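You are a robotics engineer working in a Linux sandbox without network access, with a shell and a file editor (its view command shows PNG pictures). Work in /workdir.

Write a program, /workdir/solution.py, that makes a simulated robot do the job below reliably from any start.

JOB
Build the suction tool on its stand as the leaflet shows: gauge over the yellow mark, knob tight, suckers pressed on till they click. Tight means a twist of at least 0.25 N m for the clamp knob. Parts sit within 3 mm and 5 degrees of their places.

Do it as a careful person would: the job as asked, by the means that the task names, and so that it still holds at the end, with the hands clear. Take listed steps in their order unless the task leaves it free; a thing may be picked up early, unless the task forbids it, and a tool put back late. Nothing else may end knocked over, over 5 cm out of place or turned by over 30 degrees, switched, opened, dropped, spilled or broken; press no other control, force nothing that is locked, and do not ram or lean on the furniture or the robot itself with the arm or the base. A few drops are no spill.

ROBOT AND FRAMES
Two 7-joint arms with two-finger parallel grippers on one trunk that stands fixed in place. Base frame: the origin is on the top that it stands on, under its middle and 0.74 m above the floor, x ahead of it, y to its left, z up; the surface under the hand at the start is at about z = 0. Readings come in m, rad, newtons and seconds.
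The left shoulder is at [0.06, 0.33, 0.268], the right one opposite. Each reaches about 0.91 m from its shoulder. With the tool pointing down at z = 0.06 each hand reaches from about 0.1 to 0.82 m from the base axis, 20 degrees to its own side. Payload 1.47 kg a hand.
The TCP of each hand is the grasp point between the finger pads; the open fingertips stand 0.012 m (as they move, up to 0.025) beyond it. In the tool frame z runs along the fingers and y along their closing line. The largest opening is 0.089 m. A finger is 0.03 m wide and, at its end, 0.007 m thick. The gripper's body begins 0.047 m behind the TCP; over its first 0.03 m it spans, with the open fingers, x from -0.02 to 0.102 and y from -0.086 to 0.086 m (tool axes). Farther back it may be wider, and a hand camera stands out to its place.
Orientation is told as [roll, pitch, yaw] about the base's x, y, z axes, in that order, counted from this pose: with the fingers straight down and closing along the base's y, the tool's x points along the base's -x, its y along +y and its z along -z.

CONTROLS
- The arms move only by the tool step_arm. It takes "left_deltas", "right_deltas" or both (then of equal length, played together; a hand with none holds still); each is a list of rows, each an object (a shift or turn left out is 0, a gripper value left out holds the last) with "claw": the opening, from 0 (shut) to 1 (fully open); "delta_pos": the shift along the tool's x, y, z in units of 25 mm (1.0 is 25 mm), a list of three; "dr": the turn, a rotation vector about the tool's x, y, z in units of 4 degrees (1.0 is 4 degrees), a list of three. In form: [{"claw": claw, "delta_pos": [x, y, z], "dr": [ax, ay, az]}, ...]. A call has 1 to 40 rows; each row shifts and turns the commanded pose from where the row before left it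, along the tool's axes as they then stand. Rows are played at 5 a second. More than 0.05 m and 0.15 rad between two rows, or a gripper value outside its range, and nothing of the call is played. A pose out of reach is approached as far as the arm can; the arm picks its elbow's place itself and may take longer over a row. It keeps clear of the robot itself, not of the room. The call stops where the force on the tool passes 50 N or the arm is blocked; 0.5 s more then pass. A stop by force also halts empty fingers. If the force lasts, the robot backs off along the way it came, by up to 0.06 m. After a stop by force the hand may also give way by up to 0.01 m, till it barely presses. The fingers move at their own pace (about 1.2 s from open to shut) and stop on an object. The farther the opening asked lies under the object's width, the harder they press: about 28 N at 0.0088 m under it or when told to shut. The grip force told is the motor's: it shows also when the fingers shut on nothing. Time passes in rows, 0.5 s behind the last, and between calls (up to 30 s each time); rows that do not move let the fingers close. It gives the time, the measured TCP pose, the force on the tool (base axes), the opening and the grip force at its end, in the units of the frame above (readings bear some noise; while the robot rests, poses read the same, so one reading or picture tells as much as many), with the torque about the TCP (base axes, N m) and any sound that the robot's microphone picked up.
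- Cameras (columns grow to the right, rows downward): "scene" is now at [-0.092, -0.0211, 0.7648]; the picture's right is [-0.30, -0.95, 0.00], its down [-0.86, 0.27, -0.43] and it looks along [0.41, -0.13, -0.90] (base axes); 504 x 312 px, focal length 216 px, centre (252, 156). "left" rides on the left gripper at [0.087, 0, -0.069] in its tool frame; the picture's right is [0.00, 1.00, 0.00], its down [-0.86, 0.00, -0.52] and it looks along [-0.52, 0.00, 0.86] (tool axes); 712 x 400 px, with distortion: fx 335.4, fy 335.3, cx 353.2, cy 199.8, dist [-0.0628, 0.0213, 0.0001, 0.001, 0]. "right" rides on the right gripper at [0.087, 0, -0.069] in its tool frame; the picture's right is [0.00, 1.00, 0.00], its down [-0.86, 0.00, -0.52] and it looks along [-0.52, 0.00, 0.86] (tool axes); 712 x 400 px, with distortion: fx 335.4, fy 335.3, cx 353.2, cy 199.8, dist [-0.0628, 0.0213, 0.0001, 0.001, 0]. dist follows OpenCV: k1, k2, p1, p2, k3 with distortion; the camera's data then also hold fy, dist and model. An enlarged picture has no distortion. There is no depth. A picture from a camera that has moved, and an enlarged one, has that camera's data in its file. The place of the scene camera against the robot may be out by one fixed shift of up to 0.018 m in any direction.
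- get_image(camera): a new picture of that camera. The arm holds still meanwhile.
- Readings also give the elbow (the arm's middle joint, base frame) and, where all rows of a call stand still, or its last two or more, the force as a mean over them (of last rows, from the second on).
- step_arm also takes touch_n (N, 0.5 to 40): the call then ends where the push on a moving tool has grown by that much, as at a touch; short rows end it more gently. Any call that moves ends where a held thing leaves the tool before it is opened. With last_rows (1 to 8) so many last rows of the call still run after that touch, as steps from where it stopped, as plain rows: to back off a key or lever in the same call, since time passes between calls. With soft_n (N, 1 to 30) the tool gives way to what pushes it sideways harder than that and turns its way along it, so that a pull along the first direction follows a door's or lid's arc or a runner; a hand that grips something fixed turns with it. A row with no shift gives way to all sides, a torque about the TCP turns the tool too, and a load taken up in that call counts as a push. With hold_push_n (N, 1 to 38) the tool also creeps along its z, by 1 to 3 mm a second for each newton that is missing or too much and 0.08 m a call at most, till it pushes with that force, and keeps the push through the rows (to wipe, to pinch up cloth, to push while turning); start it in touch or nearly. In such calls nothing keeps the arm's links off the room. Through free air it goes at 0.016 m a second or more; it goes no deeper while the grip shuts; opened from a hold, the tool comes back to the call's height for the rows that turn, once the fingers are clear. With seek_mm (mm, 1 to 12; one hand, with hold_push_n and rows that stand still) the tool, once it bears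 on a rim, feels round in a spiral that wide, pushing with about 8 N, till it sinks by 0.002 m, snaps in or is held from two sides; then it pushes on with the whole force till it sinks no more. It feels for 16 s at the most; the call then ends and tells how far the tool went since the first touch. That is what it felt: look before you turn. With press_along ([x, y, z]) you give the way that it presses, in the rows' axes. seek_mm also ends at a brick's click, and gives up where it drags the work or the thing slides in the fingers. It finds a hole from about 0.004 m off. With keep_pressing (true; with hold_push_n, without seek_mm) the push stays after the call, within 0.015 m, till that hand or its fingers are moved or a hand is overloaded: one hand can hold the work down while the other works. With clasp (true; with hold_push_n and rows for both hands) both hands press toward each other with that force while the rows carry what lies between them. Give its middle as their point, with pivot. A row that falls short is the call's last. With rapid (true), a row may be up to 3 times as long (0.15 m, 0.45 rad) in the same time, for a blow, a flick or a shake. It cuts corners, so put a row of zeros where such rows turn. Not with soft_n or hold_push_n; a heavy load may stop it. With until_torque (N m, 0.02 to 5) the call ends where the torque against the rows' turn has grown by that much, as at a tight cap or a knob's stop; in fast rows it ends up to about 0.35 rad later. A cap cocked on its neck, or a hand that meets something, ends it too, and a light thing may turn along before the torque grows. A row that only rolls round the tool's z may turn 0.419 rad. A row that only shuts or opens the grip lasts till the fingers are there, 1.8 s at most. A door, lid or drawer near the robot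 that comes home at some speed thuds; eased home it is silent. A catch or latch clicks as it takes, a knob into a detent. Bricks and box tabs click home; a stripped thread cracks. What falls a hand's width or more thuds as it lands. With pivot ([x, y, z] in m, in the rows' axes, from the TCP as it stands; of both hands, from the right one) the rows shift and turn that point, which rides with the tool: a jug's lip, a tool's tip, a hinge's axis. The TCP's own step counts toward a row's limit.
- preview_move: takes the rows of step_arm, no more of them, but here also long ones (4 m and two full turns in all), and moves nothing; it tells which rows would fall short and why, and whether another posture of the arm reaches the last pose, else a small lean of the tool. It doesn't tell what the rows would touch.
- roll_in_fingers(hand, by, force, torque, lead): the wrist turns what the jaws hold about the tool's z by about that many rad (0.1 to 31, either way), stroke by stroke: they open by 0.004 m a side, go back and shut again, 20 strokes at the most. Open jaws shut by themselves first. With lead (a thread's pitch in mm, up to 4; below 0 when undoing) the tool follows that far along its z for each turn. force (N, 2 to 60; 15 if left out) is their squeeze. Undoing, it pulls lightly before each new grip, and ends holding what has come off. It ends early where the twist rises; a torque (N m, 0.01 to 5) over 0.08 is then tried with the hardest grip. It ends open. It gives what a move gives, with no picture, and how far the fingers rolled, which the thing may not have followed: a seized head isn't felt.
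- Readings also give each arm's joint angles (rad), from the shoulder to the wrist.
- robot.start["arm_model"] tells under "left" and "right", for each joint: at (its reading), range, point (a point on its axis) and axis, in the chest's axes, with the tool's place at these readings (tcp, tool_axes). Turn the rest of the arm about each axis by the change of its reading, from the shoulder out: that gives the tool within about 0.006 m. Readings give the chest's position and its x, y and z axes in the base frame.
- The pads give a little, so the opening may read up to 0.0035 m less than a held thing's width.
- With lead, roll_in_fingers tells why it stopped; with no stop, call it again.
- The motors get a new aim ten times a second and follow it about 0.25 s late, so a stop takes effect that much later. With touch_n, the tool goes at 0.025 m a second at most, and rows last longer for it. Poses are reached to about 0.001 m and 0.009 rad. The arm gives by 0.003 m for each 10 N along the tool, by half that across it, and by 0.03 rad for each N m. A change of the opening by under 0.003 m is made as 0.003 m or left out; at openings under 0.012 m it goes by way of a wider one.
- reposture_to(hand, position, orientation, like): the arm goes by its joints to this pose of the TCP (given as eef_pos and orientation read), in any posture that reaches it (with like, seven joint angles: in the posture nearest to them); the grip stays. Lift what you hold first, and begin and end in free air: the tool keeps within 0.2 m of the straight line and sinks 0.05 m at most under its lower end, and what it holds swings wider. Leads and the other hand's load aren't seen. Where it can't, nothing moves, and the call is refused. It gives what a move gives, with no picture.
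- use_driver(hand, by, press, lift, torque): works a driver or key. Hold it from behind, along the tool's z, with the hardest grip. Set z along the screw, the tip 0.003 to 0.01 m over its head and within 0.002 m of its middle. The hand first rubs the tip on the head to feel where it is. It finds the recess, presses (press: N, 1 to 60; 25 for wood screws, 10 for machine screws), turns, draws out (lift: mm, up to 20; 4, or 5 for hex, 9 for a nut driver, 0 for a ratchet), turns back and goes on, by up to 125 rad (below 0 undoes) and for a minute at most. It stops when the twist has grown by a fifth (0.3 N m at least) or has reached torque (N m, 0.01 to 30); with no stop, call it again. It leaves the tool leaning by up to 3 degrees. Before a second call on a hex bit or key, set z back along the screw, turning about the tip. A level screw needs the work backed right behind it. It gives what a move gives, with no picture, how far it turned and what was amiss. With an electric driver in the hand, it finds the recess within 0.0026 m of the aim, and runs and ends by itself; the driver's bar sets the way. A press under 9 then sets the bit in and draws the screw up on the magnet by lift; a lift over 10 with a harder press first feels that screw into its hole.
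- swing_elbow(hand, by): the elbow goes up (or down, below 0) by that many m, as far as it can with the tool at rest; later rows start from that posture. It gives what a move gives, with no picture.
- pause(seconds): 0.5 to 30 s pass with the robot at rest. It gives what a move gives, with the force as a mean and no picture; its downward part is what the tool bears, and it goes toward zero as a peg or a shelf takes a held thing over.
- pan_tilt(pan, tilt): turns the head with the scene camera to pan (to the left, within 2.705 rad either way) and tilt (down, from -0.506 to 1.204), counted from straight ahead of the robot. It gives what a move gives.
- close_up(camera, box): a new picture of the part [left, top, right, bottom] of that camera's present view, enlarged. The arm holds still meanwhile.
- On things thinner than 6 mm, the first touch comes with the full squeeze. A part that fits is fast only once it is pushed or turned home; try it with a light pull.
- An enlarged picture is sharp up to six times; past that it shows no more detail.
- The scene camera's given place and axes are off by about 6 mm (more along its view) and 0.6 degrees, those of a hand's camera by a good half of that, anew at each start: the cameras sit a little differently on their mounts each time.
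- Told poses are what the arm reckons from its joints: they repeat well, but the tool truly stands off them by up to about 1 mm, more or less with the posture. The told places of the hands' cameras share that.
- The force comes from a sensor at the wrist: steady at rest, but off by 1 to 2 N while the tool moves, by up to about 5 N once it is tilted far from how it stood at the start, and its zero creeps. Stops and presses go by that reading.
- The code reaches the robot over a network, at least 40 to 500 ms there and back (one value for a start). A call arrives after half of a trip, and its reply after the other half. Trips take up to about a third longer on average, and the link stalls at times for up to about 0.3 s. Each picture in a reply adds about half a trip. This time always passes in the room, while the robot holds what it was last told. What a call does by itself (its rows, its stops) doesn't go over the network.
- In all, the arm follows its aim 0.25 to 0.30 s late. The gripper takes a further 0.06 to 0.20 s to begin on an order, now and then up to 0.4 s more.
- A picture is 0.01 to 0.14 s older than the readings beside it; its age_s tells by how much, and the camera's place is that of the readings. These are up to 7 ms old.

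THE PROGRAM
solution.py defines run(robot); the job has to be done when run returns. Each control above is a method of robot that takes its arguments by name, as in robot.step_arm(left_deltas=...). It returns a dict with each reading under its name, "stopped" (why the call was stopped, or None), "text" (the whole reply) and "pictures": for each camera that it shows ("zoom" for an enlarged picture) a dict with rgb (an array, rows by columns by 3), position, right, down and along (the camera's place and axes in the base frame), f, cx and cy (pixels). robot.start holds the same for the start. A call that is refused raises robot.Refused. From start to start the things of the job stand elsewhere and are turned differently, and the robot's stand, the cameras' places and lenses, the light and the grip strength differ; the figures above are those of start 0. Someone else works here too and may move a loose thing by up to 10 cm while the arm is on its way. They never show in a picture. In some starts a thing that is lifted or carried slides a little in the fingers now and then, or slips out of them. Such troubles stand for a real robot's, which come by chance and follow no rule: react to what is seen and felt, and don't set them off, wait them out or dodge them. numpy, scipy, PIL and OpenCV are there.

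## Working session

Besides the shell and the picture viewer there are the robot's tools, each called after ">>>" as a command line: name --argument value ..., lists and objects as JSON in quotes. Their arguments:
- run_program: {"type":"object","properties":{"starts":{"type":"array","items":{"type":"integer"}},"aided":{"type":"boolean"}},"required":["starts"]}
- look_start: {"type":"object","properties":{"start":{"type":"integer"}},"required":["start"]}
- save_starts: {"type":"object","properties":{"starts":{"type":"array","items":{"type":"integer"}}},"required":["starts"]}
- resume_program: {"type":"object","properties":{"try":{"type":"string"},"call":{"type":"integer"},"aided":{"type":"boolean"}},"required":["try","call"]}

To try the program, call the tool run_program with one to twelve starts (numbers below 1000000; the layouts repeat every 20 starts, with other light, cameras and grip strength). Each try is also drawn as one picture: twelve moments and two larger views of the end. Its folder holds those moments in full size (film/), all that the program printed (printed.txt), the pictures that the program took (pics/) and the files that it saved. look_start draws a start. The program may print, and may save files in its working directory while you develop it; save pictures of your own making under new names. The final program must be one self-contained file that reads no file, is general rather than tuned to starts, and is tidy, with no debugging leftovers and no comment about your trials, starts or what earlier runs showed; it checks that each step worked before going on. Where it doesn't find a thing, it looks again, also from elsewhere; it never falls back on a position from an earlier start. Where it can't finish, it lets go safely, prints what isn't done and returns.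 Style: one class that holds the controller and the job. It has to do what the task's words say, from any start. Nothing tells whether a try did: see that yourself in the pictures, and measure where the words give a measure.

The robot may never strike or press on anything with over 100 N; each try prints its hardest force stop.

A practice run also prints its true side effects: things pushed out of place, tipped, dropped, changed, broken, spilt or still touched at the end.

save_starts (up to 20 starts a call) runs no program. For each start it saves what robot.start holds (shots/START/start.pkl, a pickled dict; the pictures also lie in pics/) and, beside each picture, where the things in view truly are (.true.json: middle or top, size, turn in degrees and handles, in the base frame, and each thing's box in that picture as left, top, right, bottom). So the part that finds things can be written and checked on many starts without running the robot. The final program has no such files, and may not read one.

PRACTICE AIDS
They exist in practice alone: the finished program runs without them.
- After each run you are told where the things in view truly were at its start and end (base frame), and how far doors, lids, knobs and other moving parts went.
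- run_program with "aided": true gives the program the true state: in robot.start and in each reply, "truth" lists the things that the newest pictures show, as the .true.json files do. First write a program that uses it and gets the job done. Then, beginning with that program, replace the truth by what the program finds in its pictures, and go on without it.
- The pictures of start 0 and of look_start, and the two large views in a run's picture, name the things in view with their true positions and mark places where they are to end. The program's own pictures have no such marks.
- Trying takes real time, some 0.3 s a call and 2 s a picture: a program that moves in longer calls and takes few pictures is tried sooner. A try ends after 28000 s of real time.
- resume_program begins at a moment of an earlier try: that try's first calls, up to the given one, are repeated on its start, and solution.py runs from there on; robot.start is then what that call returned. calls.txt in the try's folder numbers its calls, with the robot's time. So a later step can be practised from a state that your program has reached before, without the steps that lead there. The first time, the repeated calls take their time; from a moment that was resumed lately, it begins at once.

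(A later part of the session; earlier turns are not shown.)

```bash
cd /workdir && cat dev/p3_fit.py dev/p4_find.py
```

```text
# ---------------------------------------------------------------- pictures

def make_view(picture, correction):
    """A picture as layers (brightness, yellow against blue, red against green, deep blue) with its camera."""
    rgb = picture["rgb"].astype(np.float32)
    brightest = rgb.max(axis=2)
    grey = (rgb.min(axis=2) > 0.65 * brightest) & (brightest > 40) & (brightest < 240)
    if grey.mean() > 0.02:
        cast = np.median(rgb[grey], axis=0)
        rgb *= cast.mean() / cast
    red, green, blue = cv2.split(cv2.GaussianBlur(rgb, (0, 0), 0.8))
    told = np.eye(4)
    told[:3] = np.column_stack([picture[key] for key in ("right", "down", "along", "position")])
    told[:3, :3] = Rotation.from_matrix(told[:3, :3]).as_matrix()
    layers = [(red + green + blue) / 3, (red + green) / 2 - blue, red - green, blue - 2.2 * red]
    return {"layers": cv2.merge(layers), "told": told, "camera": told @ correction, "size": np.array(rgb.shape[1::-1]),
            "f": picture["f"], "centre": np.array([picture["cx"], picture["cy"]]) - 0.5}


def project(view, points):
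    local = apply(inverse(view["camera"]), points)
    return view["centre"] + view["f"] * local[..., :2] / np.maximum(local[..., 2:], 1e-3)


def on_plane(view, pixels, height):
    flat = (np.asarray(pixels, float) - view["centre"]) / view["f"]
    rays = np.concatenate([flat, np.ones(flat.shape[:-1] + (1,))], axis=-1) @ view["camera"][:3, :3].T
    eye = view["camera"][:3, 3]
    return eye + rays * (height - eye[2]) / np.minimum(rays[..., 2:], -1e-3)


def in_picture(view, pixels, margin=3):
    return np.all((pixels > margin) & (pixels < view["size"] - 1 - margin), axis=-1)


def ray_hits(piece, eye, points, reach, inset):
    """Whether the rays from the eye through the points meet the solid within reach times their length."""
    planes = piece["planes"]
    gap = -(planes[:, :3] @ eye + planes[:, 3] + inset)
    rate = (points - eye) @ planes[:, :3].T
    along = gap / np.where(np.abs(rate) < 1e-12, 1e-12, rate)
    enter = np.where(rate < 0, along, 0).max(axis=1)
    return enter < np.minimum(np.where(rate >= 0, along, np.inf).min(axis=1), reach)


def visible_edges(view, model, place, others=()):
    """The model's edge samples that this view can show, with the contrast to expect across each."""
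    eye = view["camera"][:3, 3]
    ray = model["point"] - apply(inverse(place), eye)
    one, two = (np.sum(ray * model[side], axis=1) < 0 for side in ("one", "two"))
    crease = one & two & (np.sum(model["one"] * model["two"], axis=1) < 0.85) & model["creases"]
    index = np.flatnonzero(np.where(model["marked"], one, (one != two) | crease))
    points = apply(place, model["point"][index])
    across = unit(np.cross(ray[index], model["step"][index]))
    across *= np.sign(np.sum(across * model["out"][index], axis=1))[:, None]
    beside = points + 0.5 * MM * across @ place[:3, :3].T
    layer, sign = model["layer"][index], model["sign"][index]
    seen, plain, on_slate = in_picture(view, project(view, points)), crease[index], np.zeros(len(index), bool)
    for body, at in [(model, place), *others]:
        back = inverse(at)
        for piece in body["solids"]:
            seen &= ~ray_hits(piece, apply(back, eye), apply(back, points), 1.0,
                              0.15 * MM if body is model else 0.0)
            alike = (layer == COLOURS[piece["colour"]][0]) & (sign == COLOURS[piece["colour"]][1])
            alike &= ~model["marked"][index] & ray_hits(piece, apply(back, eye), apply(back, beside), np.inf, 0.0)
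            if piece["colour"] == "slate" and body is not model:
                on_slate |= alike
            else:
                plain |= alike
    layer, sign = np.where(on_slate, 3, layer), np.where(on_slate, 1, sign)
    index, plain = index[seen], plain[seen]
    ends = [project(view, apply(place, model["point"][index] + side * model["step"][index] / 2))
            for side in (-1, 1)]
    return {"point": model["point"][index], "step": model["step"][index], "out": model["out"][index],
            "layer": np.where(plain, 0, layer[seen]), "sign": np.where(plain, 0, sign[seen]),
            "weight": np.linalg.norm(ends[1] - ends[0], axis=1) * np.where(plain, 0.3, 1.0),
            "outline": ~plain}


def edge_normals(view, edges, place):
    """Pixels and outward picture normals of the samples, and how a shift in space moves them."""
    points = apply(place, edges["point"])
    ray = points - view["camera"][:3, 3]
    across = unit(np.cross(ray, edges["step"] @ place[:3, :3].T))
    across *= np.sign(np.sum(across * (edges["out"] @ place[:3, :3].T), axis=1))[:, None]
    flat = across @ view["camera"][:3, :2]
    size = np.maximum(np.linalg.norm(flat, axis=1, keepdims=True), 1e-6)
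    gain = view["f"] / (ray @ view["camera"][:3, 2])[:, None] / size
    return project(view, points), flat / size, across * gain


def match_edges(view, edges, pixels, normals, width):
    """For each sample, the offset (px) and the strength (0 to 1) of the likeliest edge across it."""
    reach = int(2.5 * width) + 3
    offsets = np.arange(-reach, reach + 1)
    line = pixels[:, None] + offsets[None, :, None] * normals[:, None]
    aside = normals[:, None, ::-1] * (1, -1)
    values = sum(cv2.remap(view["layers"], (line + k * aside).astype(np.float32), None,
                           cv2.INTER_LINEAR, borderMode=cv2.BORDER_REPLICATE) for k in (-1, 0, 1)) / 3
    rows = np.arange(len(pixels))
    profile = values[rows, :, edges["layer"]]
    fall = profile[:, :-2] - profile[:, 2:]
    sign = edges["sign"][:, None]
    fall = np.where(sign == 0, np.abs(fall), fall * sign)
    contrast = np.maximum(fall / (values[:, 1:-1, 0] + 15), 0)[:, 1:-1]
    before, middle, after = fall[:, :-2], fall[:, 1:-1], fall[:, 2:]
    strength = contrast ** 2 / (contrast ** 2 + 0.1 ** 2) * ((middle >= before) & (middle > after))
    spot = offsets[2:-2] + 0.5 * (after - before) / np.maximum(2 * middle - before - after, 1e-6)
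    best = np.argmax(strength * np.exp(-0.5 * np.minimum(spot / width, 6) ** 2), axis=1)
    return np.clip(spot[rows, best], -reach, reach), strength[rows, best]


def fit(view, model, guess, spread, others=(), reach=2.0, axes=np.eye(3)):
    """Fit the model's edges to the picture, from within about reach mm.

    spread is how far the pose may lie from the guess: three shifts (mm) and three turns (degrees)
    about the axes. Gives the pose and the share of its outline that was found.
    """
    scale = np.array(spread, float) * np.repeat([MM, DEG], 3)
    change, place, share = np.zeros(6), guess, 0.0
    width = reach * MM * view["f"] / distance(view["camera"], guess)
    for step, width in enumerate(np.r_[np.geomspace(max(width, 1.5), 1.2, 9), [1.2] * 3]):
        if step % 4 == 0:
            edges = visible_edges(view, model, place, others)
            if edges["weight"][edges["outline"]].sum() < 30:
                return guess, 0.0
        pixels, normals, pull = edge_normals(view, edges, place)
        offset, strength = match_edges(view, edges, pixels, normals, width)
        lever = edges["point"] @ place[:3, :3].T
        slope = np.hstack([pull @ axes, np.cross(lever, pull) @ axes]) * scale
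        update = np.zeros(6)
        for _ in range(3):
            miss = (offset - slope @ update) / width
            weight = edges["weight"] * strength / (1 + miss ** 2) ** 2 / (5 * width ** 2)
            update = np.linalg.solve((slope.T * weight) @ slope + np.eye(6),
                                     slope.T @ (weight * offset) - change)
        change += update
        place = moved(guess, axes @ (change * scale)[:3], axes @ (change * scale)[3:])
        found = strength / (1 + (offset / 2.0) ** 4)
        share = np.average(found, weights=edges["weight"] * edges["outline"])
    return place, share


def search(view, model, guesses, reach, others=(), slack=0.7):
    """Slide each guess over its level by up to reach mm; gives the one whose outline is best borne out."""
    per_mm = MM * view["f"] / distance(view["camera"], guesses[0])
    blur = max(1.0, slack * per_mm, reach * per_mm / 20)
    smooth = cv2.GaussianBlur(view["layers"], (0, 0), blur)
    slopes = np.stack([cv2.Sobel(smooth, cv2.CV_32F, 1, 0), cv2.Sobel(smooth, cv2.CV_32F, 0, 1)], axis=-1)
    slopes *= blur / 8 / (smooth[:, :, :1, None] + 15)
    side = np.arange(-reach, reach + 1e-6, 1.3 * blur / per_mm) * MM
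    shifts = np.array([(x, y, 0) for x in side for y in side])
    best, best_score = guesses[0], -np.inf
    for guess in guesses:
        edges = visible_edges(view, model, guess, others)
        weight = np.cumsum(edges["weight"] * edges["outline"])
        if not len(weight) or weight[-1] < 10:
            continue
        chosen = np.searchsorted(weight, (np.arange(150) + 0.5) / 150 * weight[-1])
        edges = {key: value[chosen] for key, value in edges.items()}
        normals = edge_normals(view, edges, guess)[1]
        pixels = project(view, apply(guess, edges["point"]) + shifts[:, None])
        u, v = np.moveaxis(np.clip(pixels.round().astype(int), 0, view["size"] - 1), -1, 0)
        slope = slopes[v, u, edges["layer"]]
        fall = -np.sum(slope * normals, axis=-1)
        fall = np.where(edges["sign"] == 0, 0.5 * np.abs(fall), np.maximum(fall * edges["sign"], 0))
        scores = np.mean(fall ** 2 / (np.sum(slope ** 2, axis=-1) + 0.06 ** 2) * in_picture(view, pixels), axis=1)
        if scores.max() > best_score:
            best, best_score = moved(guess, shifts[scores.argmax()]), scores.max()
    return best


def stitched(tiles):
    """One picture from overlapping enlargements of one view, with their exposures evened out."""
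    cx, cy = (max(tile[key] for tile in tiles) for key in ("cx", "cy"))
    corners = np.array([(round(cy - tile["cy"]), round(cx - tile["cx"])) for tile in tiles])
    canvas = np.zeros((*(corners.max(axis=0) + tiles[0]["rgb"].shape[:2]), 3), np.float32)
    for tile, (top, left) in zip(tiles, corners):
        patch = canvas[top:top + tile["rgb"].shape[0], left:left + tile["rgb"].shape[1]]
        shared = patch.any(axis=2)
        patch[:] = tile["rgb"] * (patch[shared].sum() / tile["rgb"][shared].sum() if shared.any() else 1.0)
    return {**tiles[0], "rgb": canvas, "cx": cx, "cy": cy}


def covered(view, things, colours=tuple(COLOURS), margin=2):
    """The part of the picture that these things take up with their pieces of these colours."""
    mask, back = np.zeros(view["size"][::-1], np.uint8), inverse(view["camera"])
    for model, place in things:
        for piece in model["solids"]:
            points = apply(place, piece["points"])
            if apply(back, points)[:, 2].min() < 0.01:
                points = np.linspace(points[:, None], points[None], 12).reshape(-1, 3)
                points = points[apply(back, points)[:, 2] > 0.01]
            if piece["colour"] in colours and len(points):
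                cv2.fillConvexPoly(mask, cv2.convexHull(project(view, points).round().astype(np.int32)), 1)
    return cv2.dilate(mask, np.ones((2 * margin + 1,) * 2, np.uint8)) > 0


def blobs(view, colour, height, smallest, largest, known=(), hiding=tuple(COLOURS)):
    """Pixels of the patches of a colour and a size (mm across, if at this height); the largest first."""
    bright, yellow, red, deep = cv2.split(view["layers"])
    if colour == "black":
        small = cv2.resize(np.clip(bright, 0, 255).astype(np.uint8), None, fx=0.125, fy=0.125)
        window = int(0.07 * view["f"] / view["camera"][2, 3] / 8) * 2 + 3
        ground = cv2.resize(cv2.medianBlur(small, window), bright.shape[::-1])
        mask = (bright < 0.55 * ground) & (np.abs(yellow) < 0.3 * (bright + 15))
    else:
        mask = {"blue": -yellow / 0.35, "brass": yellow / 0.4, "red": red / 0.7}[colour] > bright + 15
    if colour == "blue":
        mask &= (deep > 0.25 * (bright + 15)) | ~covered(view, known)
        hiding = ("blue", "white")
    mask &= ~covered(view, known, hiding)
    mask = cv2.morphologyEx(mask.astype(np.uint8), cv2.MORPH_OPEN, np.ones((3, 3)))
    _, _, stats, middles = cv2.connectedComponentsWithStats(mask)
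    points = on_plane(view, middles[1:], height)
    depth = (points - view["camera"][:3, 3]) @ view["camera"][:3, 2]
    size = np.sqrt(stats[1:, cv2.CC_STAT_AREA]) * depth / view["f"] / MM
    whole = in_picture(view, stats[1:, :2], 0) & in_picture(view, stats[1:, :2] + stats[1:, 2:4], -1)
    fitting = whole & (size > smallest) & (size < largest) & (np.hypot(*points[:, :2].T) < 1.1)
    fitting &= (points[:, 0] > 0.02) | (colour != "black")
    return middles[1:][fitting][np.argsort(-size[fitting])]


def best_fit(view, model, guesses, reach, others=(), slack=0.7, spread=(5, 5, 0, 0, 0, 8)):
    found = search(view, model, guesses, reach, others, slack)
    return fit(view, model, found, spread, others, reach=2.5 * slack)


def find_stand(view):
    results = [best_fit(view, STAND, [level(x, y, 0, yaw) for yaw in np.arange(0, 360, 5) * DEG], 6, slack=1.5)
               for x, y, _ in on_plane(view, blobs(view, "red", 0.045, 35, 80)[:4], 0.045)]
    place, share = max(results, key=lambda result: result[1], default=(None, 0))
    return place if share > 0.5 else None


def find_leaflet(view):
    drawing = on_leaflet([(126, 100)])[0] * MM
    for point in on_plane(view, blobs(view, "blue", drawing[2], 35, 85)[:8], drawing[2]):
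        facing = np.arctan2(*(view["camera"][:3, 3] - point)[1::-1])
        guesses = [level(*point, facing + turn) @ pose(-drawing) for turn in np.arange(-100, 101, 4) * DEG]
        place, share = best_fit(view, LEAFLET, guesses, 15, slack=5, spread=(20, 20, 5, 0.5, 0.5, 5))
        if share > 0.4:
            return level(*place[:2, 3], 0, yaw_of(place))
    return None


def guesses_at(view, kind, pixel, tilt, height):
    """Poses of a part whose middle shows at this pixel, tipped by the tilt and resting at the height."""
    flat = tilt % 180 == 0
    period = 360 / PARTS[kind]["alike"]
    spins = np.arange(0, period - 1, {"sucker": 360, "block": 6.5 if flat else 90}.get(kind, 6.5 if flat else 13)) * DEG
    sides = [0] if flat else np.arange(0, 360, 24 if kind == "knob" else 15) * DEG
    rests = [tipped(kind, tilt, spin) for spin in spins]
    return [level(*on_plane(view, pixel, height + apply(rest, MIDDLE)[2])[:2], height, side) @ rest
            for rest in rests for side in sides]


def frame_guesses(view, pixels, tilt, height):
    """Poses of the frame that put two of its nipples, level at the height, on two of these pixels."""
    guesses = []
    for one, two in itertools.permutations(on_plane(view, pixels, height + BRASS[0, 2]), 2):
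        for a, b in itertools.combinations(BRASS, 2):
            if abs(np.linalg.norm(two - one) - np.linalg.norm(b - a)) < 0.008:
                yaw = np.arctan2(*(two - one)[1::-1]) - np.arctan2(*(b - a)[1::-1])
                guesses += [level(*(one + two) / 2, yaw) @ pose(turn=unit(b - a) * lean * DEG) @ pose(-(a + b) / 2)
                            for lean in {tilt, -tilt}]
    return [guess for guess in guesses if lowest("frame", guess) > -0.01]


def leaning_frames(view, pixels):
    """Poses of the frame, leaning any way, that put three of its nipples on three of these pixels."""
    guesses = []
    for three in itertools.permutations((pixels - view["centre"]) / view["f"], 3):
        for corners in BRASS[[[0, 1, 2], [0, 1, 3]]]:
            _, turns, shifts = cv2.solveP3P(corners, np.array(three), np.eye(3), None, cv2.SOLVEPNP_P3P)
            guesses += [view["camera"] @ pose(shift.ravel(), turn.ravel())
                        for turn, shift in zip(turns, shifts) if np.isfinite([turn, shift]).all()]
    return [guess for guess in guesses if tilt_of(guess) < 75 * DEG and -0.015 < lowest("frame", guess) < 0.1]


def rests(view, kind, pixels, tilts, heights):
    """One batch of guesses for each way in which a part may rest."""
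    for tilt, height in itertools.product(tilts, heights):
        if kind == "frame":
            yield frame_guesses(view, pixels, tilt, height)
        else:
            yield guesses_at(view, kind, pixels, tilt, height)


def locate(view, kind, batches, others, spread=(5, 5, 0, 0, 0, 8), around=None):
    """The best fit of a part, as (share, kind, pose); batches of guesses are tried until one fits well.

    From some sides a lying part has the outline of an upright one, so lying has to fit clearly better than standing.
    A part that is looked for around the stand has to be near enough to something to rest on it.
    """
    model, best = SHAPES[kind], (0.0, kind, None)
    for guesses in batches:
        guesses = [guess for guess in guesses if (around is None or np.hypot(*(guess - around)[:2, 3]) < 0.13)
                   and in_picture(view, project(view, apply(guess, model["corners"]))).mean() > 0.9]
        if guesses:
            place, share = best_fit(view, model, guesses, 6, others, 1.0, spread)
            shown, whole = (len(visible_edges(view, model, place, hiding)["point"]) for hiding in (others, ()))
            share *= min(1, shown / (0.7 * whole + 1))
            lead = 0.1 * (best[2] is not None and tilt_of(best[2]) < DEG < tilt_of(guesses[0]))
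            borne = around is None or clearance(apply(place, model["point"]), others) < 0.008
            if share > best[0] + lead and borne and clearance(apply(place, model["corners"]), others) > -0.006:
                best = share, kind, place
        if best[0] > 0.8:
            break
    return best


def find_parts(view, known, kinds, stand):
    """Parts of these kinds that lie on the bench or the stand's plate, as (share, kind, pose)."""
    found = []

    def things():
        return [*known, *((SHAPES[kind], place) for _, kind, place in found)]

    def accept(pixels, *candidates):
        points = apply(inverse(stand), on_plane(view, pixels, MIDDLE[2] + PLATE))
        height = PLATE * (np.abs(points[..., :2]).max(initial=0) < 0.055)
        finds = [locate(view, kind, rests(view, kind, pixels, PARTS[kind]["rests"], [height]), things())
                 for kind in candidates if kind in kinds]
        found.extend(sorted((find for find in finds if find[0] > 0.55), key=lambda find: -find[0])[:1])

    for pixel in blobs(view, "blue", 0.02, 12, 40, known)[:8]:
        accept(pixel, "sucker")
    for pixel in blobs(view, "black", 0.015, 22, 75, things())[:6]:
        accept(pixel, "knob", "block")
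    accept(blobs(view, "brass", 0.015, 6, 22, things())[:12], "frame")
    return found


def find_strays(view, known, kind, stand):
    """Parts of a kind that lie on the stand or lean against it, as (share, kind, pose)."""
    colour, smallest, largest = {"sucker": ("blue", 12, 60), "frame": ("brass", 5, 30)}.get(kind, ("black", 18, 110))
    patches = blobs(view, colour, 0.04, smallest, largest, known, (colour, "white"))
    tilts, finds = list(dict.fromkeys([0, 20, 42, *PARTS[kind]["rests"]])), []
    for pixels in [patches[:8]] if kind == "frame" else patches[:3]:
        batches = itertools.chain([leaning_frames(view, pixels[:6])] if kind == "frame" else [],
                                  rests(view, kind, pixels, tilts, (0.085, 0.003, 0.055, 0.028, 0.1)))
        finds.append(locate(view, kind, batches, known, (6, 6, 15, 12, 12, 12), stand))
    return [find for find in finds if find[0] > 0.55]


def countersinks(view, block):
    """How clearly the block's upper face shows the countersinks that its underside has round the holes."""
    def brightness(place, wider):
        points = np.array([holes(23.7, wider + band, 48) for band in (-0.15, 0, 0.15)]) * MM
        pixels = project(view, apply(place, points)).reshape(3, -1, 2).astype(np.float32)
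        return cv2.remap(view["layers"], pixels, None, cv2.INTER_LINEAR)[..., 0].reshape(3, -1, 6).mean(axis=(0, 2))

    contrasts = []
    for x, y in itertools.product(np.array([-0.3, 0, 0.3]) * MM, repeat=2):
        rim, face, farther = (brightness(block @ pose((x, y, 0)), wider) for wider in (0.75, 1.75, 2.75))
        contrasts.append(np.median((np.abs(rim - face) - np.abs(face - farther)) / (np.maximum(face, rim) + 2)))
    return max(contrasts)
```

```bash
cd /workdir && sed -n 1,500p dev/p5_job.py
```

```text
# ---------------------------------------------------------------- the job

HANDS = ("left", "right")
PARK = np.array([0.5, -0.25, 0.0, 0.95, 0.0, 2.44, 0.0])
HIGH = 0.34         # a TCP this high passes over the leaflet
CLEAR = 0.16        # and this high it is clear of the tool on its stand
STUD_TOP = 0.0985
HOVER = 0.008       # a part waits this far over the stud or nipple while it is lined up
APPROACH = 0.09     # the hand first stops this far short of its grip
NEAR = 0.04         # and then this far
OPEN = 0.0887       # the widest opening
SPREAD = 0.024      # the fingers open this much wider than a part to take it
EASE = 0.012        # and this much to let it go
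LEANS = np.arange(-12, 14) * np.pi / 13
STEEPEST = 60 * DEG  # the tool never leans farther than this
TIGHT = 0.42        # N m, safely over what the knob needs
PITCH = 1.25        # mm, of the stud's thread
SURE = 0.7          # a find with this share of its outline needs no other explanation
ATTEMPTS = 16       # moves that one part may take
STEPS = ["block", "frame", "knob"] + ["sucker"] * len(NIPPLES)
OUT_OF_REACH = "out of reach"


def glide(start, end, step=0.03, turn=0.12):
    """Poses on the straight way from start to end, a row apart."""
    rotation = turn_between(start, end)
    count = int(max(1, np.ceil(distance(start, end) / step), np.ceil(np.linalg.norm(rotation) / turn)))
    return [moved(start, (end - start)[:3, 3] * k / count, rotation * k / count) for k in range(1, count + 1)]


def rows_through(poses):
    """The rows that take the tool from the first of the poses through the others."""
    steps = [inverse(a) @ b for a, b in zip(poses, poses[1:])]
    return [{"delta_pos": (step[:3, 3] / 0.025).tolist(), "dr": (turn_between(np.eye(4), step) / (4 * DEG)).tolist()}
            for step in steps]


def lengths_along(line):
    return np.r_[0, np.cumsum(np.linalg.norm(np.diff(line, axis=0), axis=1) + 1e-6)]


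def sweep(start, end, line, twist):
    """Poses along a line at the start's height, easing in and out, that twist and lean into the end's turn."""
    swing, lengths = turn_between(start, moved(end, turn=-twist * UP)), lengths_along(line)
    count = int(max(lengths[-1] / 0.025, np.hypot(twist, np.linalg.norm(swing)) / 0.09) * 1.25) + 2
    shares = np.cumsum(np.minimum(np.minimum(np.arange(1, count + 1), np.arange(count, 0, -1)), count / 5))
    return [moved(moved(start, turn=swing * share),
                  (*(np.interp(share * lengths[-1], lengths, axis) - axis[0] for axis in line.T), 0),
                  twist * share * UP) for share in shares / shares[-1]]


def at_height(frame, z):
    return moved(frame, (0, 0, z - frame[2, 3]))


def backed(tool, way):
    return tool @ pose((0, 0, -way))


def apart(place, other):
    """The distance between the middles of parts in these poses."""
    return np.linalg.norm(apply(place, MIDDLE) - apply(other, MIDDLE))


def raised(place):
    """Whether a part in this pose is up on the stand, not down on the bench."""
    return apply(place, MIDDLE)[2] > 0.045


def upset(place):
    return tilt_of(place) > 10 * DEG


def loaded(kind, held):
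    """Points all over the gripper and the part that it holds (tool frame)."""
    return np.vstack([gripper_points(PARTS[kind]["width"]), apply(held, SHAPES[kind]["point"][::12])])


def lifted(kind, place, grasp):
    """Where the tool first goes with a part that it has gripped."""
    if raised(place):
        return moved(grasp, max(0.01, STUD_TOP + HOVER - lowest(kind, place)) * UP)
    return backed(grasp, 0.014 if tilt_of(grasp @ DOWN) < 10 * DEG else 0.03)


class Builder:
    """Drives both arms and builds the suction tool. A step that goes wrong raises RuntimeError."""

    def __init__(self, robot):
        self.robot = robot
        self.state = dict(robot.start)
        self.sounds = []
        self.chest = pose(self.state["chest position"])
        self.chest[:3, :3] = np.transpose(self.state["chest axes"])
        self.arms = {hand: {key: np.array(value) for key, value in robot.start["arm_model"][hand].items()}
                     for hand in HANDS}
        self.lenses = dict(robot.start["pictures"])
        self.mounts = {hand: inverse(self.tool(hand)) @ make_view(self.lenses[hand], np.eye(4))["told"]
                       for hand in HANDS}
        self.corrections = {camera: np.eye(4) for camera in (*HANDS, "scene")}
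        self.parked = set()
        self.stand = None
        self.stand_for = {}     # the stand's pose as each arm reckons it
        self.leaflet = None
        self.loose = []         # (kind, pose) of the parts that lie about
        self.fitted = []        # (kind, pose) of the parts on the stand
        self.tried = []         # (hand, pose) of the grips tried since the last part went on
        self.last_block = None  # the pose in which the loose block was last known to lie
        self.doubted = []       # poses in which a part was expected but not seen
        self.seen_close = []    # poses of parts that come from a hand's camera

    # ------------------------------------------------------------ readings and plain moves

    def call(self, control, **arguments):
        try:
            reply = getattr(self.robot, control)(**arguments)
        except self.robot.Refused as refusal:
            raise RuntimeError(f"{control} was refused: {refusal}") from refusal
        self.state.update(reply)
        self.sounds += [line for line in reply["text"].splitlines() if line.startswith("heard")]
        return reply

    def tool(self, hand):
        turn = Rotation.from_euler("xyz", self.state[f"{hand}_orientation"]).as_rotvec()
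        return pose(self.state[f"{hand}_eef_pos"], turn) @ DOWN

    def opening(self, hand):
        return self.state[f"{hand}_width"]

    def joints(self, hand):
        return np.array(self.state[f"{hand}_joint angles"])

    def step(self, hand, rows, **options):
        self.parked.discard(hand)
        return self.call("step_arm", **{f"{hand}_deltas": rows}, **options)["stopped"]

    def play(self, hand, poses, **options):
        """Pass through the poses; gives why the hand was stopped, or None. Losing a part is an error."""
        while poses:
            stopped = self.step(hand, rows_through([self.tool(hand), *poses[:40]]), **options)
            if stopped is None:
                if distance(self.tool(hand), poses[:40][-1]) > 0.015:
                    return OUT_OF_REACH
                poses = poses[40:] and glide(self.tool(hand), poses[40], 0.045, 0.14) + poses[41:]
            elif "left the tool" in stopped:
                self.step(hand, [{}] * 3)
                self.check_hold(hand)
                row = int(re.search(r"row (\d+)", stopped)[1])
                poses = glide(self.tool(hand), poses[row - 1], 0.01) + poses[row:]
            else:
                return stopped
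        return None

    def follow(self, hand, poses, points=None):
        """Pass through the poses; slowly and by feel where these points of the tool come close to something."""
        for close, stretch in itertools.groupby(
                poses, lambda frame: points is not None and self.room(hand, [frame], points) < 0.007):
            stopped = self.play(hand, list(stretch), **({"touch_n": 12} if close else {}))
            if stopped:
                raise RuntimeError(f"the {hand} arm fell short: {stopped}")

    def move(self, hand, goal, step=0.02):
        self.follow(hand, glide(self.tool(hand), goal, step, 0.08))

    def settle(self, hand, goal):
        """Move to the pose, and take up what the joints' friction leaves over."""
        for _ in range(3):
            self.move(hand, goal, 0.01)
            if np.hypot(*(self.tool(hand) - goal)[:2, 3]) < 0.35 * MM:
                break

    def feel(self, hand, goal, force, step=0.002):
        """Move until the push has grown by the force; tells whether it did."""
        stopped = self.play(hand, glide(self.tool(hand), goal, step), touch_n=force)
        if stopped == OUT_OF_REACH:
            raise RuntimeError(f"the {hand} arm fell short: {stopped}")
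        return stopped is not None

    def grip(self, hand, opening):
        self.step(hand, [{"claw": min(1.0, opening / OPEN)}, {}, {}])

    def holds(self, hand):
        return self.opening(hand) > 0.0185 and self.state[f"{hand}_grasp_force"] > 4

    def check_hold(self, hand):
        if not self.holds(hand):
            raise RuntimeError("the part is not between the fingers")

    def reposture(self, hand, goal, like):
        self.call("reposture_to", hand=hand, position=goal[:3, 3].tolist(), like=like.tolist(),
                  orientation=Rotation.from_matrix((goal @ DOWN)[:3, :3]).as_euler("xyz").tolist())

    # ------------------------------------------------------------ the arm's model

    def forward(self, hand, joints):
        """The tool's pose, and each joint's point and axis."""
        arm, frame, points, axes = self.arms[hand], self.chest, [], []
        for point, axis, angle in zip(arm["point"], arm["axis"], joints - arm["at"]):
            points.append(apply(frame, point))
            axes.append(frame[:3, :3] @ axis)
            link = np.eye(4)
            link[:3, :3] = cv2.Rodrigues(axis * angle)[0]
            link[:3, 3] = point - link[:3, :3] @ point
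            frame = frame @ link
        end = np.eye(4)
        end[:3] = np.column_stack([*arm["tool_axes"], arm["tcp"]])
        return frame @ end, np.array(points), np.array(axes)

    def solve(self, hand, goal, joints, rounds=8):
        """Joint angles near the given ones that reach the pose, or None."""
        low, high = self.arms[hand]["range"].T
        for _ in range(rounds):
            tool, points, axes = self.forward(hand, joints)
            error = np.r_[(goal - tool)[:3, 3], 0.3 * turn_between(tool, goal)]
            if np.abs(error).max() < 0.5 * MM:
                return joints
            slope = np.vstack([np.cross(axes, tool[:3, 3] - points).T, 0.3 * axes.T])
            for _ in range(2):
                step = slope.T @ np.linalg.solve(slope @ slope.T + 1e-4 * np.eye(6), error)
                slope[:, ((joints >= high) & (step > 0)) | ((joints <= low) & (step < 0))] = 0
            joints = np.clip(joints + step * min(1, 0.4 / np.abs(step).max()), low, high)
        return None

    def bearing(self, hand, goal):
        """The pose's distance and direction from the shoulder, and the wrist's turn from mid range."""
        x, y, _ = goal[:3, 3] - apply(self.chest, self.arms[hand]["point"][0])
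        return np.hypot(x, y), np.arctan2(y, x), wrap(np.arctan2(-goal[0, 1], goal[1, 1]) + np.pi - np.arctan2(y, x))

    def posture(self, hand, goal):
        """The plain elbow-up posture for a pose, or None."""
        _, direction, wrist = self.bearing(hand, goal)
        first, last = np.sign(self.arms[hand]["axis"][[0, 6], 2])
        return self.solve(hand, goal, np.array([first * direction, 0, 0, 1.9, 0, 1.25, last * wrist]), 40)

    def strain(self, hand, goal, twisting=1.5):
        """How awkward a pose is for an arm: 0 in the middle of its range."""
        reach, _, wrist = self.bearing(hand, backed(goal, 0.25))
        return max(0, 0.27 - reach) * 30 + max(0, reach - 0.55) * 15 + twisting * max(0.1 * abs(wrist), abs(wrist) - 2)

    # ------------------------------------------------------------ keeping clear of things

    def things(self, loose=True):
        parts = [*self.fitted, *(self.loose if loose else [])]
        known = [(STAND, self.stand), (LEAFLET, self.leaflet), *((SHAPES[kind], place) for kind, place in parts)]
        return [(model, place) for model, place in known if place is not None]

    def room(self, hand, poses, points, floor=-0.002):
        """The least gap that these points of the tool keep to anything over the poses; none under the floor."""
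        points = np.vstack([apply(frame, points) for frame in poses])
        fixed = [(POSTS, np.eye(4)), (PARKED[HANDS[hand == "left"]], np.eye(4)), (WALLS, self.stand)]
        return clearance(points, [*self.things(), *fixed]) if points[:, 2].min() > floor else 0.0

    def track(self, hand, poses, joints):
        """The joint angles after following the poses; None if the arm can't, would fold up or would hit something."""
        links, swing, bend = [], max(1.1, abs(joints[2]) + 0.5), min(0.35, joints[5] - 0.15)
        for frame in poses:
            joints = self.solve(hand, frame, joints)
            if joints is None or abs(joints[2]) > swing or joints[5] < bend:
                return None
            points = self.forward(hand, joints)[1]
            links += [np.linspace(points[3], points[4], 8), points[5:]]
        links, near = np.vstack(links), [*self.things(), (PARKED[HANDS[hand == "left"]], np.eye(4))]
        return joints if min(clearance(links, near, 0.07), links[:, 2].min()) > 0.06 else None

    def route(self, hand, start, end, joints, points, heights, detours=True):
        """A clear way (up or down, across, up or down), as its poses and the last joint angles; or None.

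        The heights come in the order in which they are preferred.
        """
        vias = [apply(self.stand @ level(0, 0, 0, angle * DEG), (0.18, 0, 0)) for angle in range(-90, 91, 45)]
        vias += [(0.32, y, 0) for y in (0.0, -0.2, 0.2)] + [apply(self.leaflet, (0.16, y, 0)) for y in (-0.32, 0.32)]
        lines = [np.array([start[:3, 3], *via, end[:3, 3]])[:, :2] for via in [[], *([via] for via in vias if detours)]]
        short = wrap(2 * np.arctan2(*Rotation.from_rotvec(turn_between(start, end)).as_quat()[2:]))
        twists = [short] + [short - np.sign(short) * 2 * np.pi] * bool(abs(short) > 0.5)
        climbs = [(glide(start, at_height(start, height), 0.02), glide(at_height(end, height), end, 0.02))
                  for height in heights]
        climbs = [(up, down) for up, down in climbs if self.room(hand, up + down, points) > 0.001
                  and self.room(hand, [up[-1], at_height(end, up[-1][2, 3])], points, 0.008) > 0.01]
        options = sorted(itertools.product(enumerate(climbs), lines),
                         key=lambda option: 0.1 * option[0][0] + lengths_along(option[1])[-1])
        for ((_, (up, down)), line), twist in itertools.product(options, twists):
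            poses = sweep(up[-1], end, line, twist)
            if self.room(hand, poses, points, 0.008) > 0.01:
                final = self.track(hand, up + poses + down, joints)
                if final is not None:
                    return up + poses + down, final
        return None

    def staging(self, hand, like):
        """Where an arm comes down to from its parked pose, with the wrist turned as for a given pose."""
        shoulder = apply(self.chest, self.arms[hand]["point"][0])
        direction = -0.5 * np.sign(shoulder[1])
        wrist = np.clip(self.bearing(hand, like)[2], -2.8, 2.8)
        return level(*shoulder[:2], HIGH, direction) @ level(0.28, 0, 0, wrist + np.pi) @ DOWN

    def way_to(self, hand, goal, from_park):
        start = self.staging(hand, goal) if from_park else self.tool(hand)
        joints = self.posture(hand, start) if from_park else self.joints(hand)
        low, high = sorted((start[2, 3], goal[2, 3]))
        heights = [high, *(z for z in (0.24, 0.17, low, HIGH) if z >= low and z != high)]
        return self.route(hand, start, goal, joints, gripper_points(OPEN), heights)

    def in_reach(self, hand, *legs):
        """Whether the robot's own preview lets a parked arm go through these lists of poses."""
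        staging = self.staging(hand, legs[0][-1])
        poses = [self.tool(hand), moved(staging, turn=-self.bearing(hand, staging)[2] * UP), staging]
        poses += [frame for leg in legs for frame in leg[::-1 - len(leg) // 12][::-1]]
        try:
            return "fall short" not in self.call("preview_move", **{f"{hand}_deltas": rows_through(poses)})["text"]
        except RuntimeError:
            return len(legs) == 1 or self.in_reach(hand, *legs[:-1])

    def travel(self, hand, goal):
        """Take the empty hand to a pose, with the other arm parked."""
        self.park(HANDS[hand == "left"])
        way = None if hand in self.parked else self.way_to(hand, goal, False)
        if way is None:
            if self.way_to(hand, goal, True) is None:
                raise RuntimeError("there is no clear way for the hand")
            self.park(hand)
            start = self.staging(hand, goal)
            self.parked.discard(hand)
            self.reposture(hand, start, self.posture(hand, start))
            way = self.way_to(hand, goal, False)
        if way is None:
            raise RuntimeError("there is no clear way for the hand")
        self.follow(hand, way[0], gripper_points(OPEN))

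    def park(self, hand):
        """Put the arm up over its shoulder, out of the scene camera's view and the other arm's way."""
        if hand in self.parked:
            return
        start = self.tool(hand)
        way = self.stand is not None and self.way_to(hand, self.staging(hand, start), False)
        self.play(hand, way[0] if way else glide(start, at_height(start, 0.45)))
        self.reposture(hand, self.forward(hand, PARK)[0], PARK)
        self.grip(hand, OPEN)
        self.parked.add(hand)

    def park_both(self):
        for hand in HANDS:
            self.park(hand)

    # ------------------------------------------------------------ looking

    def look(self, hand, point, radius):
        """An enlarged view from the hand's camera that takes in this much round a point."""
        lens = self.lenses[hand]
        size = np.array(lens["rgb"].shape[1::-1])
        local = apply(inverse(self.tool(hand) @ self.mounts[hand] @ self.corrections[hand]), point)
        half = size / 2 * np.clip(2 * radius * lens["f"] / local[2] / size[1], 0.2, 1)
        middle = np.clip((lens["cx"], lens["cy"]) + lens["f"] * local[:2] / local[2], half, size - half)
        reply = self.call("close_up", camera=hand, box=np.r_[middle - half, middle + half].round().astype(int).tolist())
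        return make_view(reply["pictures"]["zoom"], self.corrections[hand])

    def own_fingers(self, hand):
        return fingers(self.opening(hand)), self.tool(hand)

    def screened(self, hand, tool, kind, place):
        """Whether other things would hide much of a part from the hand's camera, with the tool in this pose."""
        rays = np.vstack([(tool @ self.mounts[hand])[:3, 3], apply(place, SHAPES[kind]["corners"])])
        things = [(model, apply(inverse(at), rays)) for model, at in self.things()]
        hits = [ray_hits(piece, ends[0], ends[1:], 0.85, 0.0) for model, ends in things for piece in model["solids"]]
        return np.any(hits, axis=0).mean() > 0.5

    def circle(self, hand, point, radius, wrists=(-90, 30, 150)):
        """Views of a point from over it, with the wrist turned to each of these angles that can be reached."""
        reach, direction, _ = self.bearing(hand, pose(point))
        for wrist, height in zip(wrists, itertools.cycle((0.17, 0.155))):
            spot = level(*point[:2], height, direction) @ pose((np.clip(reach, 0.25, 0.64) - reach, 0, 0))
            try:
                self.travel(hand, spot @ level(0, 0, 0, wrist * DEG + np.pi) @ DOWN)
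            except RuntimeError:
                continue
            yield self.look(hand, point, radius)

    def overview(self, pan=0.0, tilt=1.05):
        self.park_both()
        self.call("pan_tilt", pan=pan, tilt=tilt)
        tiles = [self.call("close_up", camera="scene", box=[left, top, left + 168, top + 104])["pictures"]["zoom"]
                 for top in (56, 150) for left in (88, 248)]
        return make_view(stitched(tiles), self.corrections["scene"])

    def find_workplace(self):
        """Find the stand and the leaflet, and true up all three cameras on the stand."""
        for pan, tilt in ((0, 1.05), (0, 0.85), (0.6, 1.0), (-0.6, 1.0)):
            view = self.overview(pan, tilt)
            self.stand, self.leaflet = find_stand(view), find_leaflet(view)
            if self.stand is not None and self.leaflet is not None:
                break
        else:
            raise RuntimeError("the stand and its leaflet were not found")
        seen = self.stand
        for hand in sorted(HANDS, key=lambda hand: self.bearing(hand, seen)[0]):
            self.calibrate(hand)
        if not self.stand_for:
            raise RuntimeError("neither hand could measure the stand")
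        shift = pose((self.stand - seen)[:3, 3])
        self.corrections["scene"] = inverse(view["told"]) @ shift @ view["told"]
        self.leaflet = shift @ self.leaflet

    def calibrate(self, hand):
        """Look at the stand from several sides, and solve for its pose and the camera's true seat."""
        marks, seen = np.array([(x, y, z) for x in (-1, 1) for y in (-1, 1) for z in (0, 1.5)]) * 0.04, []
        for view in self.circle(hand, apply(self.stand, (0, 0, 0.04)), 0.1, range(-150, 151, 60)):
            guesses = [moved(self.stand, turn=turn * DEG * UP) for turn in (-3, 0, 3)]
            place, share = best_fit(view, STAND, guesses, 30, [self.own_fingers(hand)], 1.2, (5, 5, 8, 1, 1, 3))
            if share > 0.5:
                seen.append((view["told"], apply(inverse(view["told"]) @ place, marks)))
        if len(seen) < 3:
            return

        def misfit(values):
            stand = apply(level(*values[6:8], 0, values[8]), marks)
            gaps = [apply(told @ pose(values[:3], values[3:6]), points) - stand for told, points in seen]
            return np.r_[np.ravel(gaps) / (0.7 * MM), values[:3] / (5 * MM), values[3:6] / (0.4 * DEG)]

        values = least_squares(misfit, [0] * 6 + [*self.stand[:2, 3], yaw_of(self.stand)], loss="soft_l1").x
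        self.corrections[hand] = pose(values[:3], values[3:6])
        self.stand_for[hand] = level(*values[6:8], 0, values[8])
        self.stand = next(iter(self.stand_for.values()))

    def count(self, kind):
        return sum(other == kind for other, _ in self.loose)

    def note_parts(self, view, hand=None):
        """Bring the list of loose parts up to date from a hand's view, or from the scene camera's.

        Parts that the view can't show stay on the list. Only a hand's camera can make out those up on the stand,
        and the poses that it has measured are kept for as long as the scene camera sees a part there.
        """
        due = STEPS[len(self.fitted):]
        perched = [(SHAPES[kind], place) for kind, place in self.loose if raised(place)]
        known = self.things(loose=False) + ([self.own_fingers(hand)] if hand else perched)
        finds = [(share, kind, place) for share, kind, place in find_parts(view, known, due, self.stand)
                 if clearance(place[None, :3, 3], [(WALLS, self.stand)]) > 0
                 and (hand or all(distance(place, at) > 0.008 for at in self.doubted))]
        if not hand:
            finds += [(1.0, kind, place) for kind, place in self.loose if any(place is at for at in self.seen_close)
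                      and any(other == kind and apart(place, at) < 0.02 for _, other, at in finds)]
        hidden, earlier = covered(view, known), [place for _, place in self.loose]
        for kind, place in self.loose:
            pixels = project(view, apply(place, SHAPES[kind]["corners"]))
            shown = in_picture(view, pixels).all() and (
                hand if raised(place) else not hidden[tuple(pixels.astype(int).T[::-1])].any())
            finds += [] if shown else [(SURE, kind, place)]
        self.keep(finds, due)
        sure = [(kind, place) for share, kind, place in finds if share >= SURE]
        if hand and sum(kind == due[0] and any(place is at for _, at in sure)
                        for kind, place in self.loose) < due.count(due[0]):
            known += [(SHAPES[kind], place) for kind, place in sure]
            self.keep(finds + find_strays(view, known, due[0], self.stand), due)
        if hand:
            self.seen_close += [place for _, place in self.loose if not any(place is at for at in earlier)]

    def keep(self, finds, due):
        """Take the surest finds for the loose parts: none twice, and no more than there can be.

        From afar the block's top and underside look alike, so it is taken to lie as it last did, or else upright.
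        """
        self.loose = []
        for _, kind, place in sorted(finds, key=lambda find: -find[0]):
            if kind == "block":
                place = max(place, place @ OVERTURNED, key=lambda at: (
                    self.last_block is not None and np.linalg.norm(turn_between(at, self.last_block)) < 1.2, at[2, 2]))
            if self.count(kind) < due.count(kind) and all(apart(place, at) > 0.021 for _, at in self.loose):
                self.loose.append((kind, place))

    def surveys(self):
        """Views in which to look for parts, each with its hand: the likeliest first, then from ever other places."""
        for hand in set(self.stand_for) - self.parked:
            if not upset(self.tool(hand) @ DOWN):
                yield self.look(hand, apply(self.tool(hand), (0, 0, 0.1)), 1.0), hand
        view = self.overview()
        leaflet = find_leaflet(view)
        self.leaflet = self.leaflet if leaflet is None else leaflet
        yield view, None
        places = [place[:3, 3] for place in self.doubted[-1:]] + [apply(self.stand, (0, 0, 0.04))]
        places += [apply(self.stand, (x, y, 0)) for x in (-0.05, 0.2) for y in (-0.3, 0.3)]
        for number, point in enumerate(places):
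            hand = min(self.stand_for, key=lambda hand: self.strain(hand, pose(point) @ DOWN, 0))
            yield from ((view, hand) for view in self.circle(hand, point, 0.13 if point[2] > 0.03 else 1.0))
            if number == len(places) - 5:
                yield from ((self.overview(pan, tilt), None) for pan, tilt in ((0.6, 1.1), (-0.6, 1.1), (0, 0.7)))

    def search_for(self, kind):
        """Look round until every part of this kind that is still to be fitted has been seen.

        Finding none ends the job, unless there are doubted places that another search can try again.
        """
        for view, hand in self.surveys():
            self.note_parts(view, hand)
            if self.count(kind) == STEPS[len(self.fitted):].count(kind):
                return
        if not self.count(kind):
            doubts, self.doubted = self.doubted, []
            raise (RuntimeError if doubts else LookupError)(f"no loose {kind} was found")

    # ------------------------------------------------------------ choosing a grip
```

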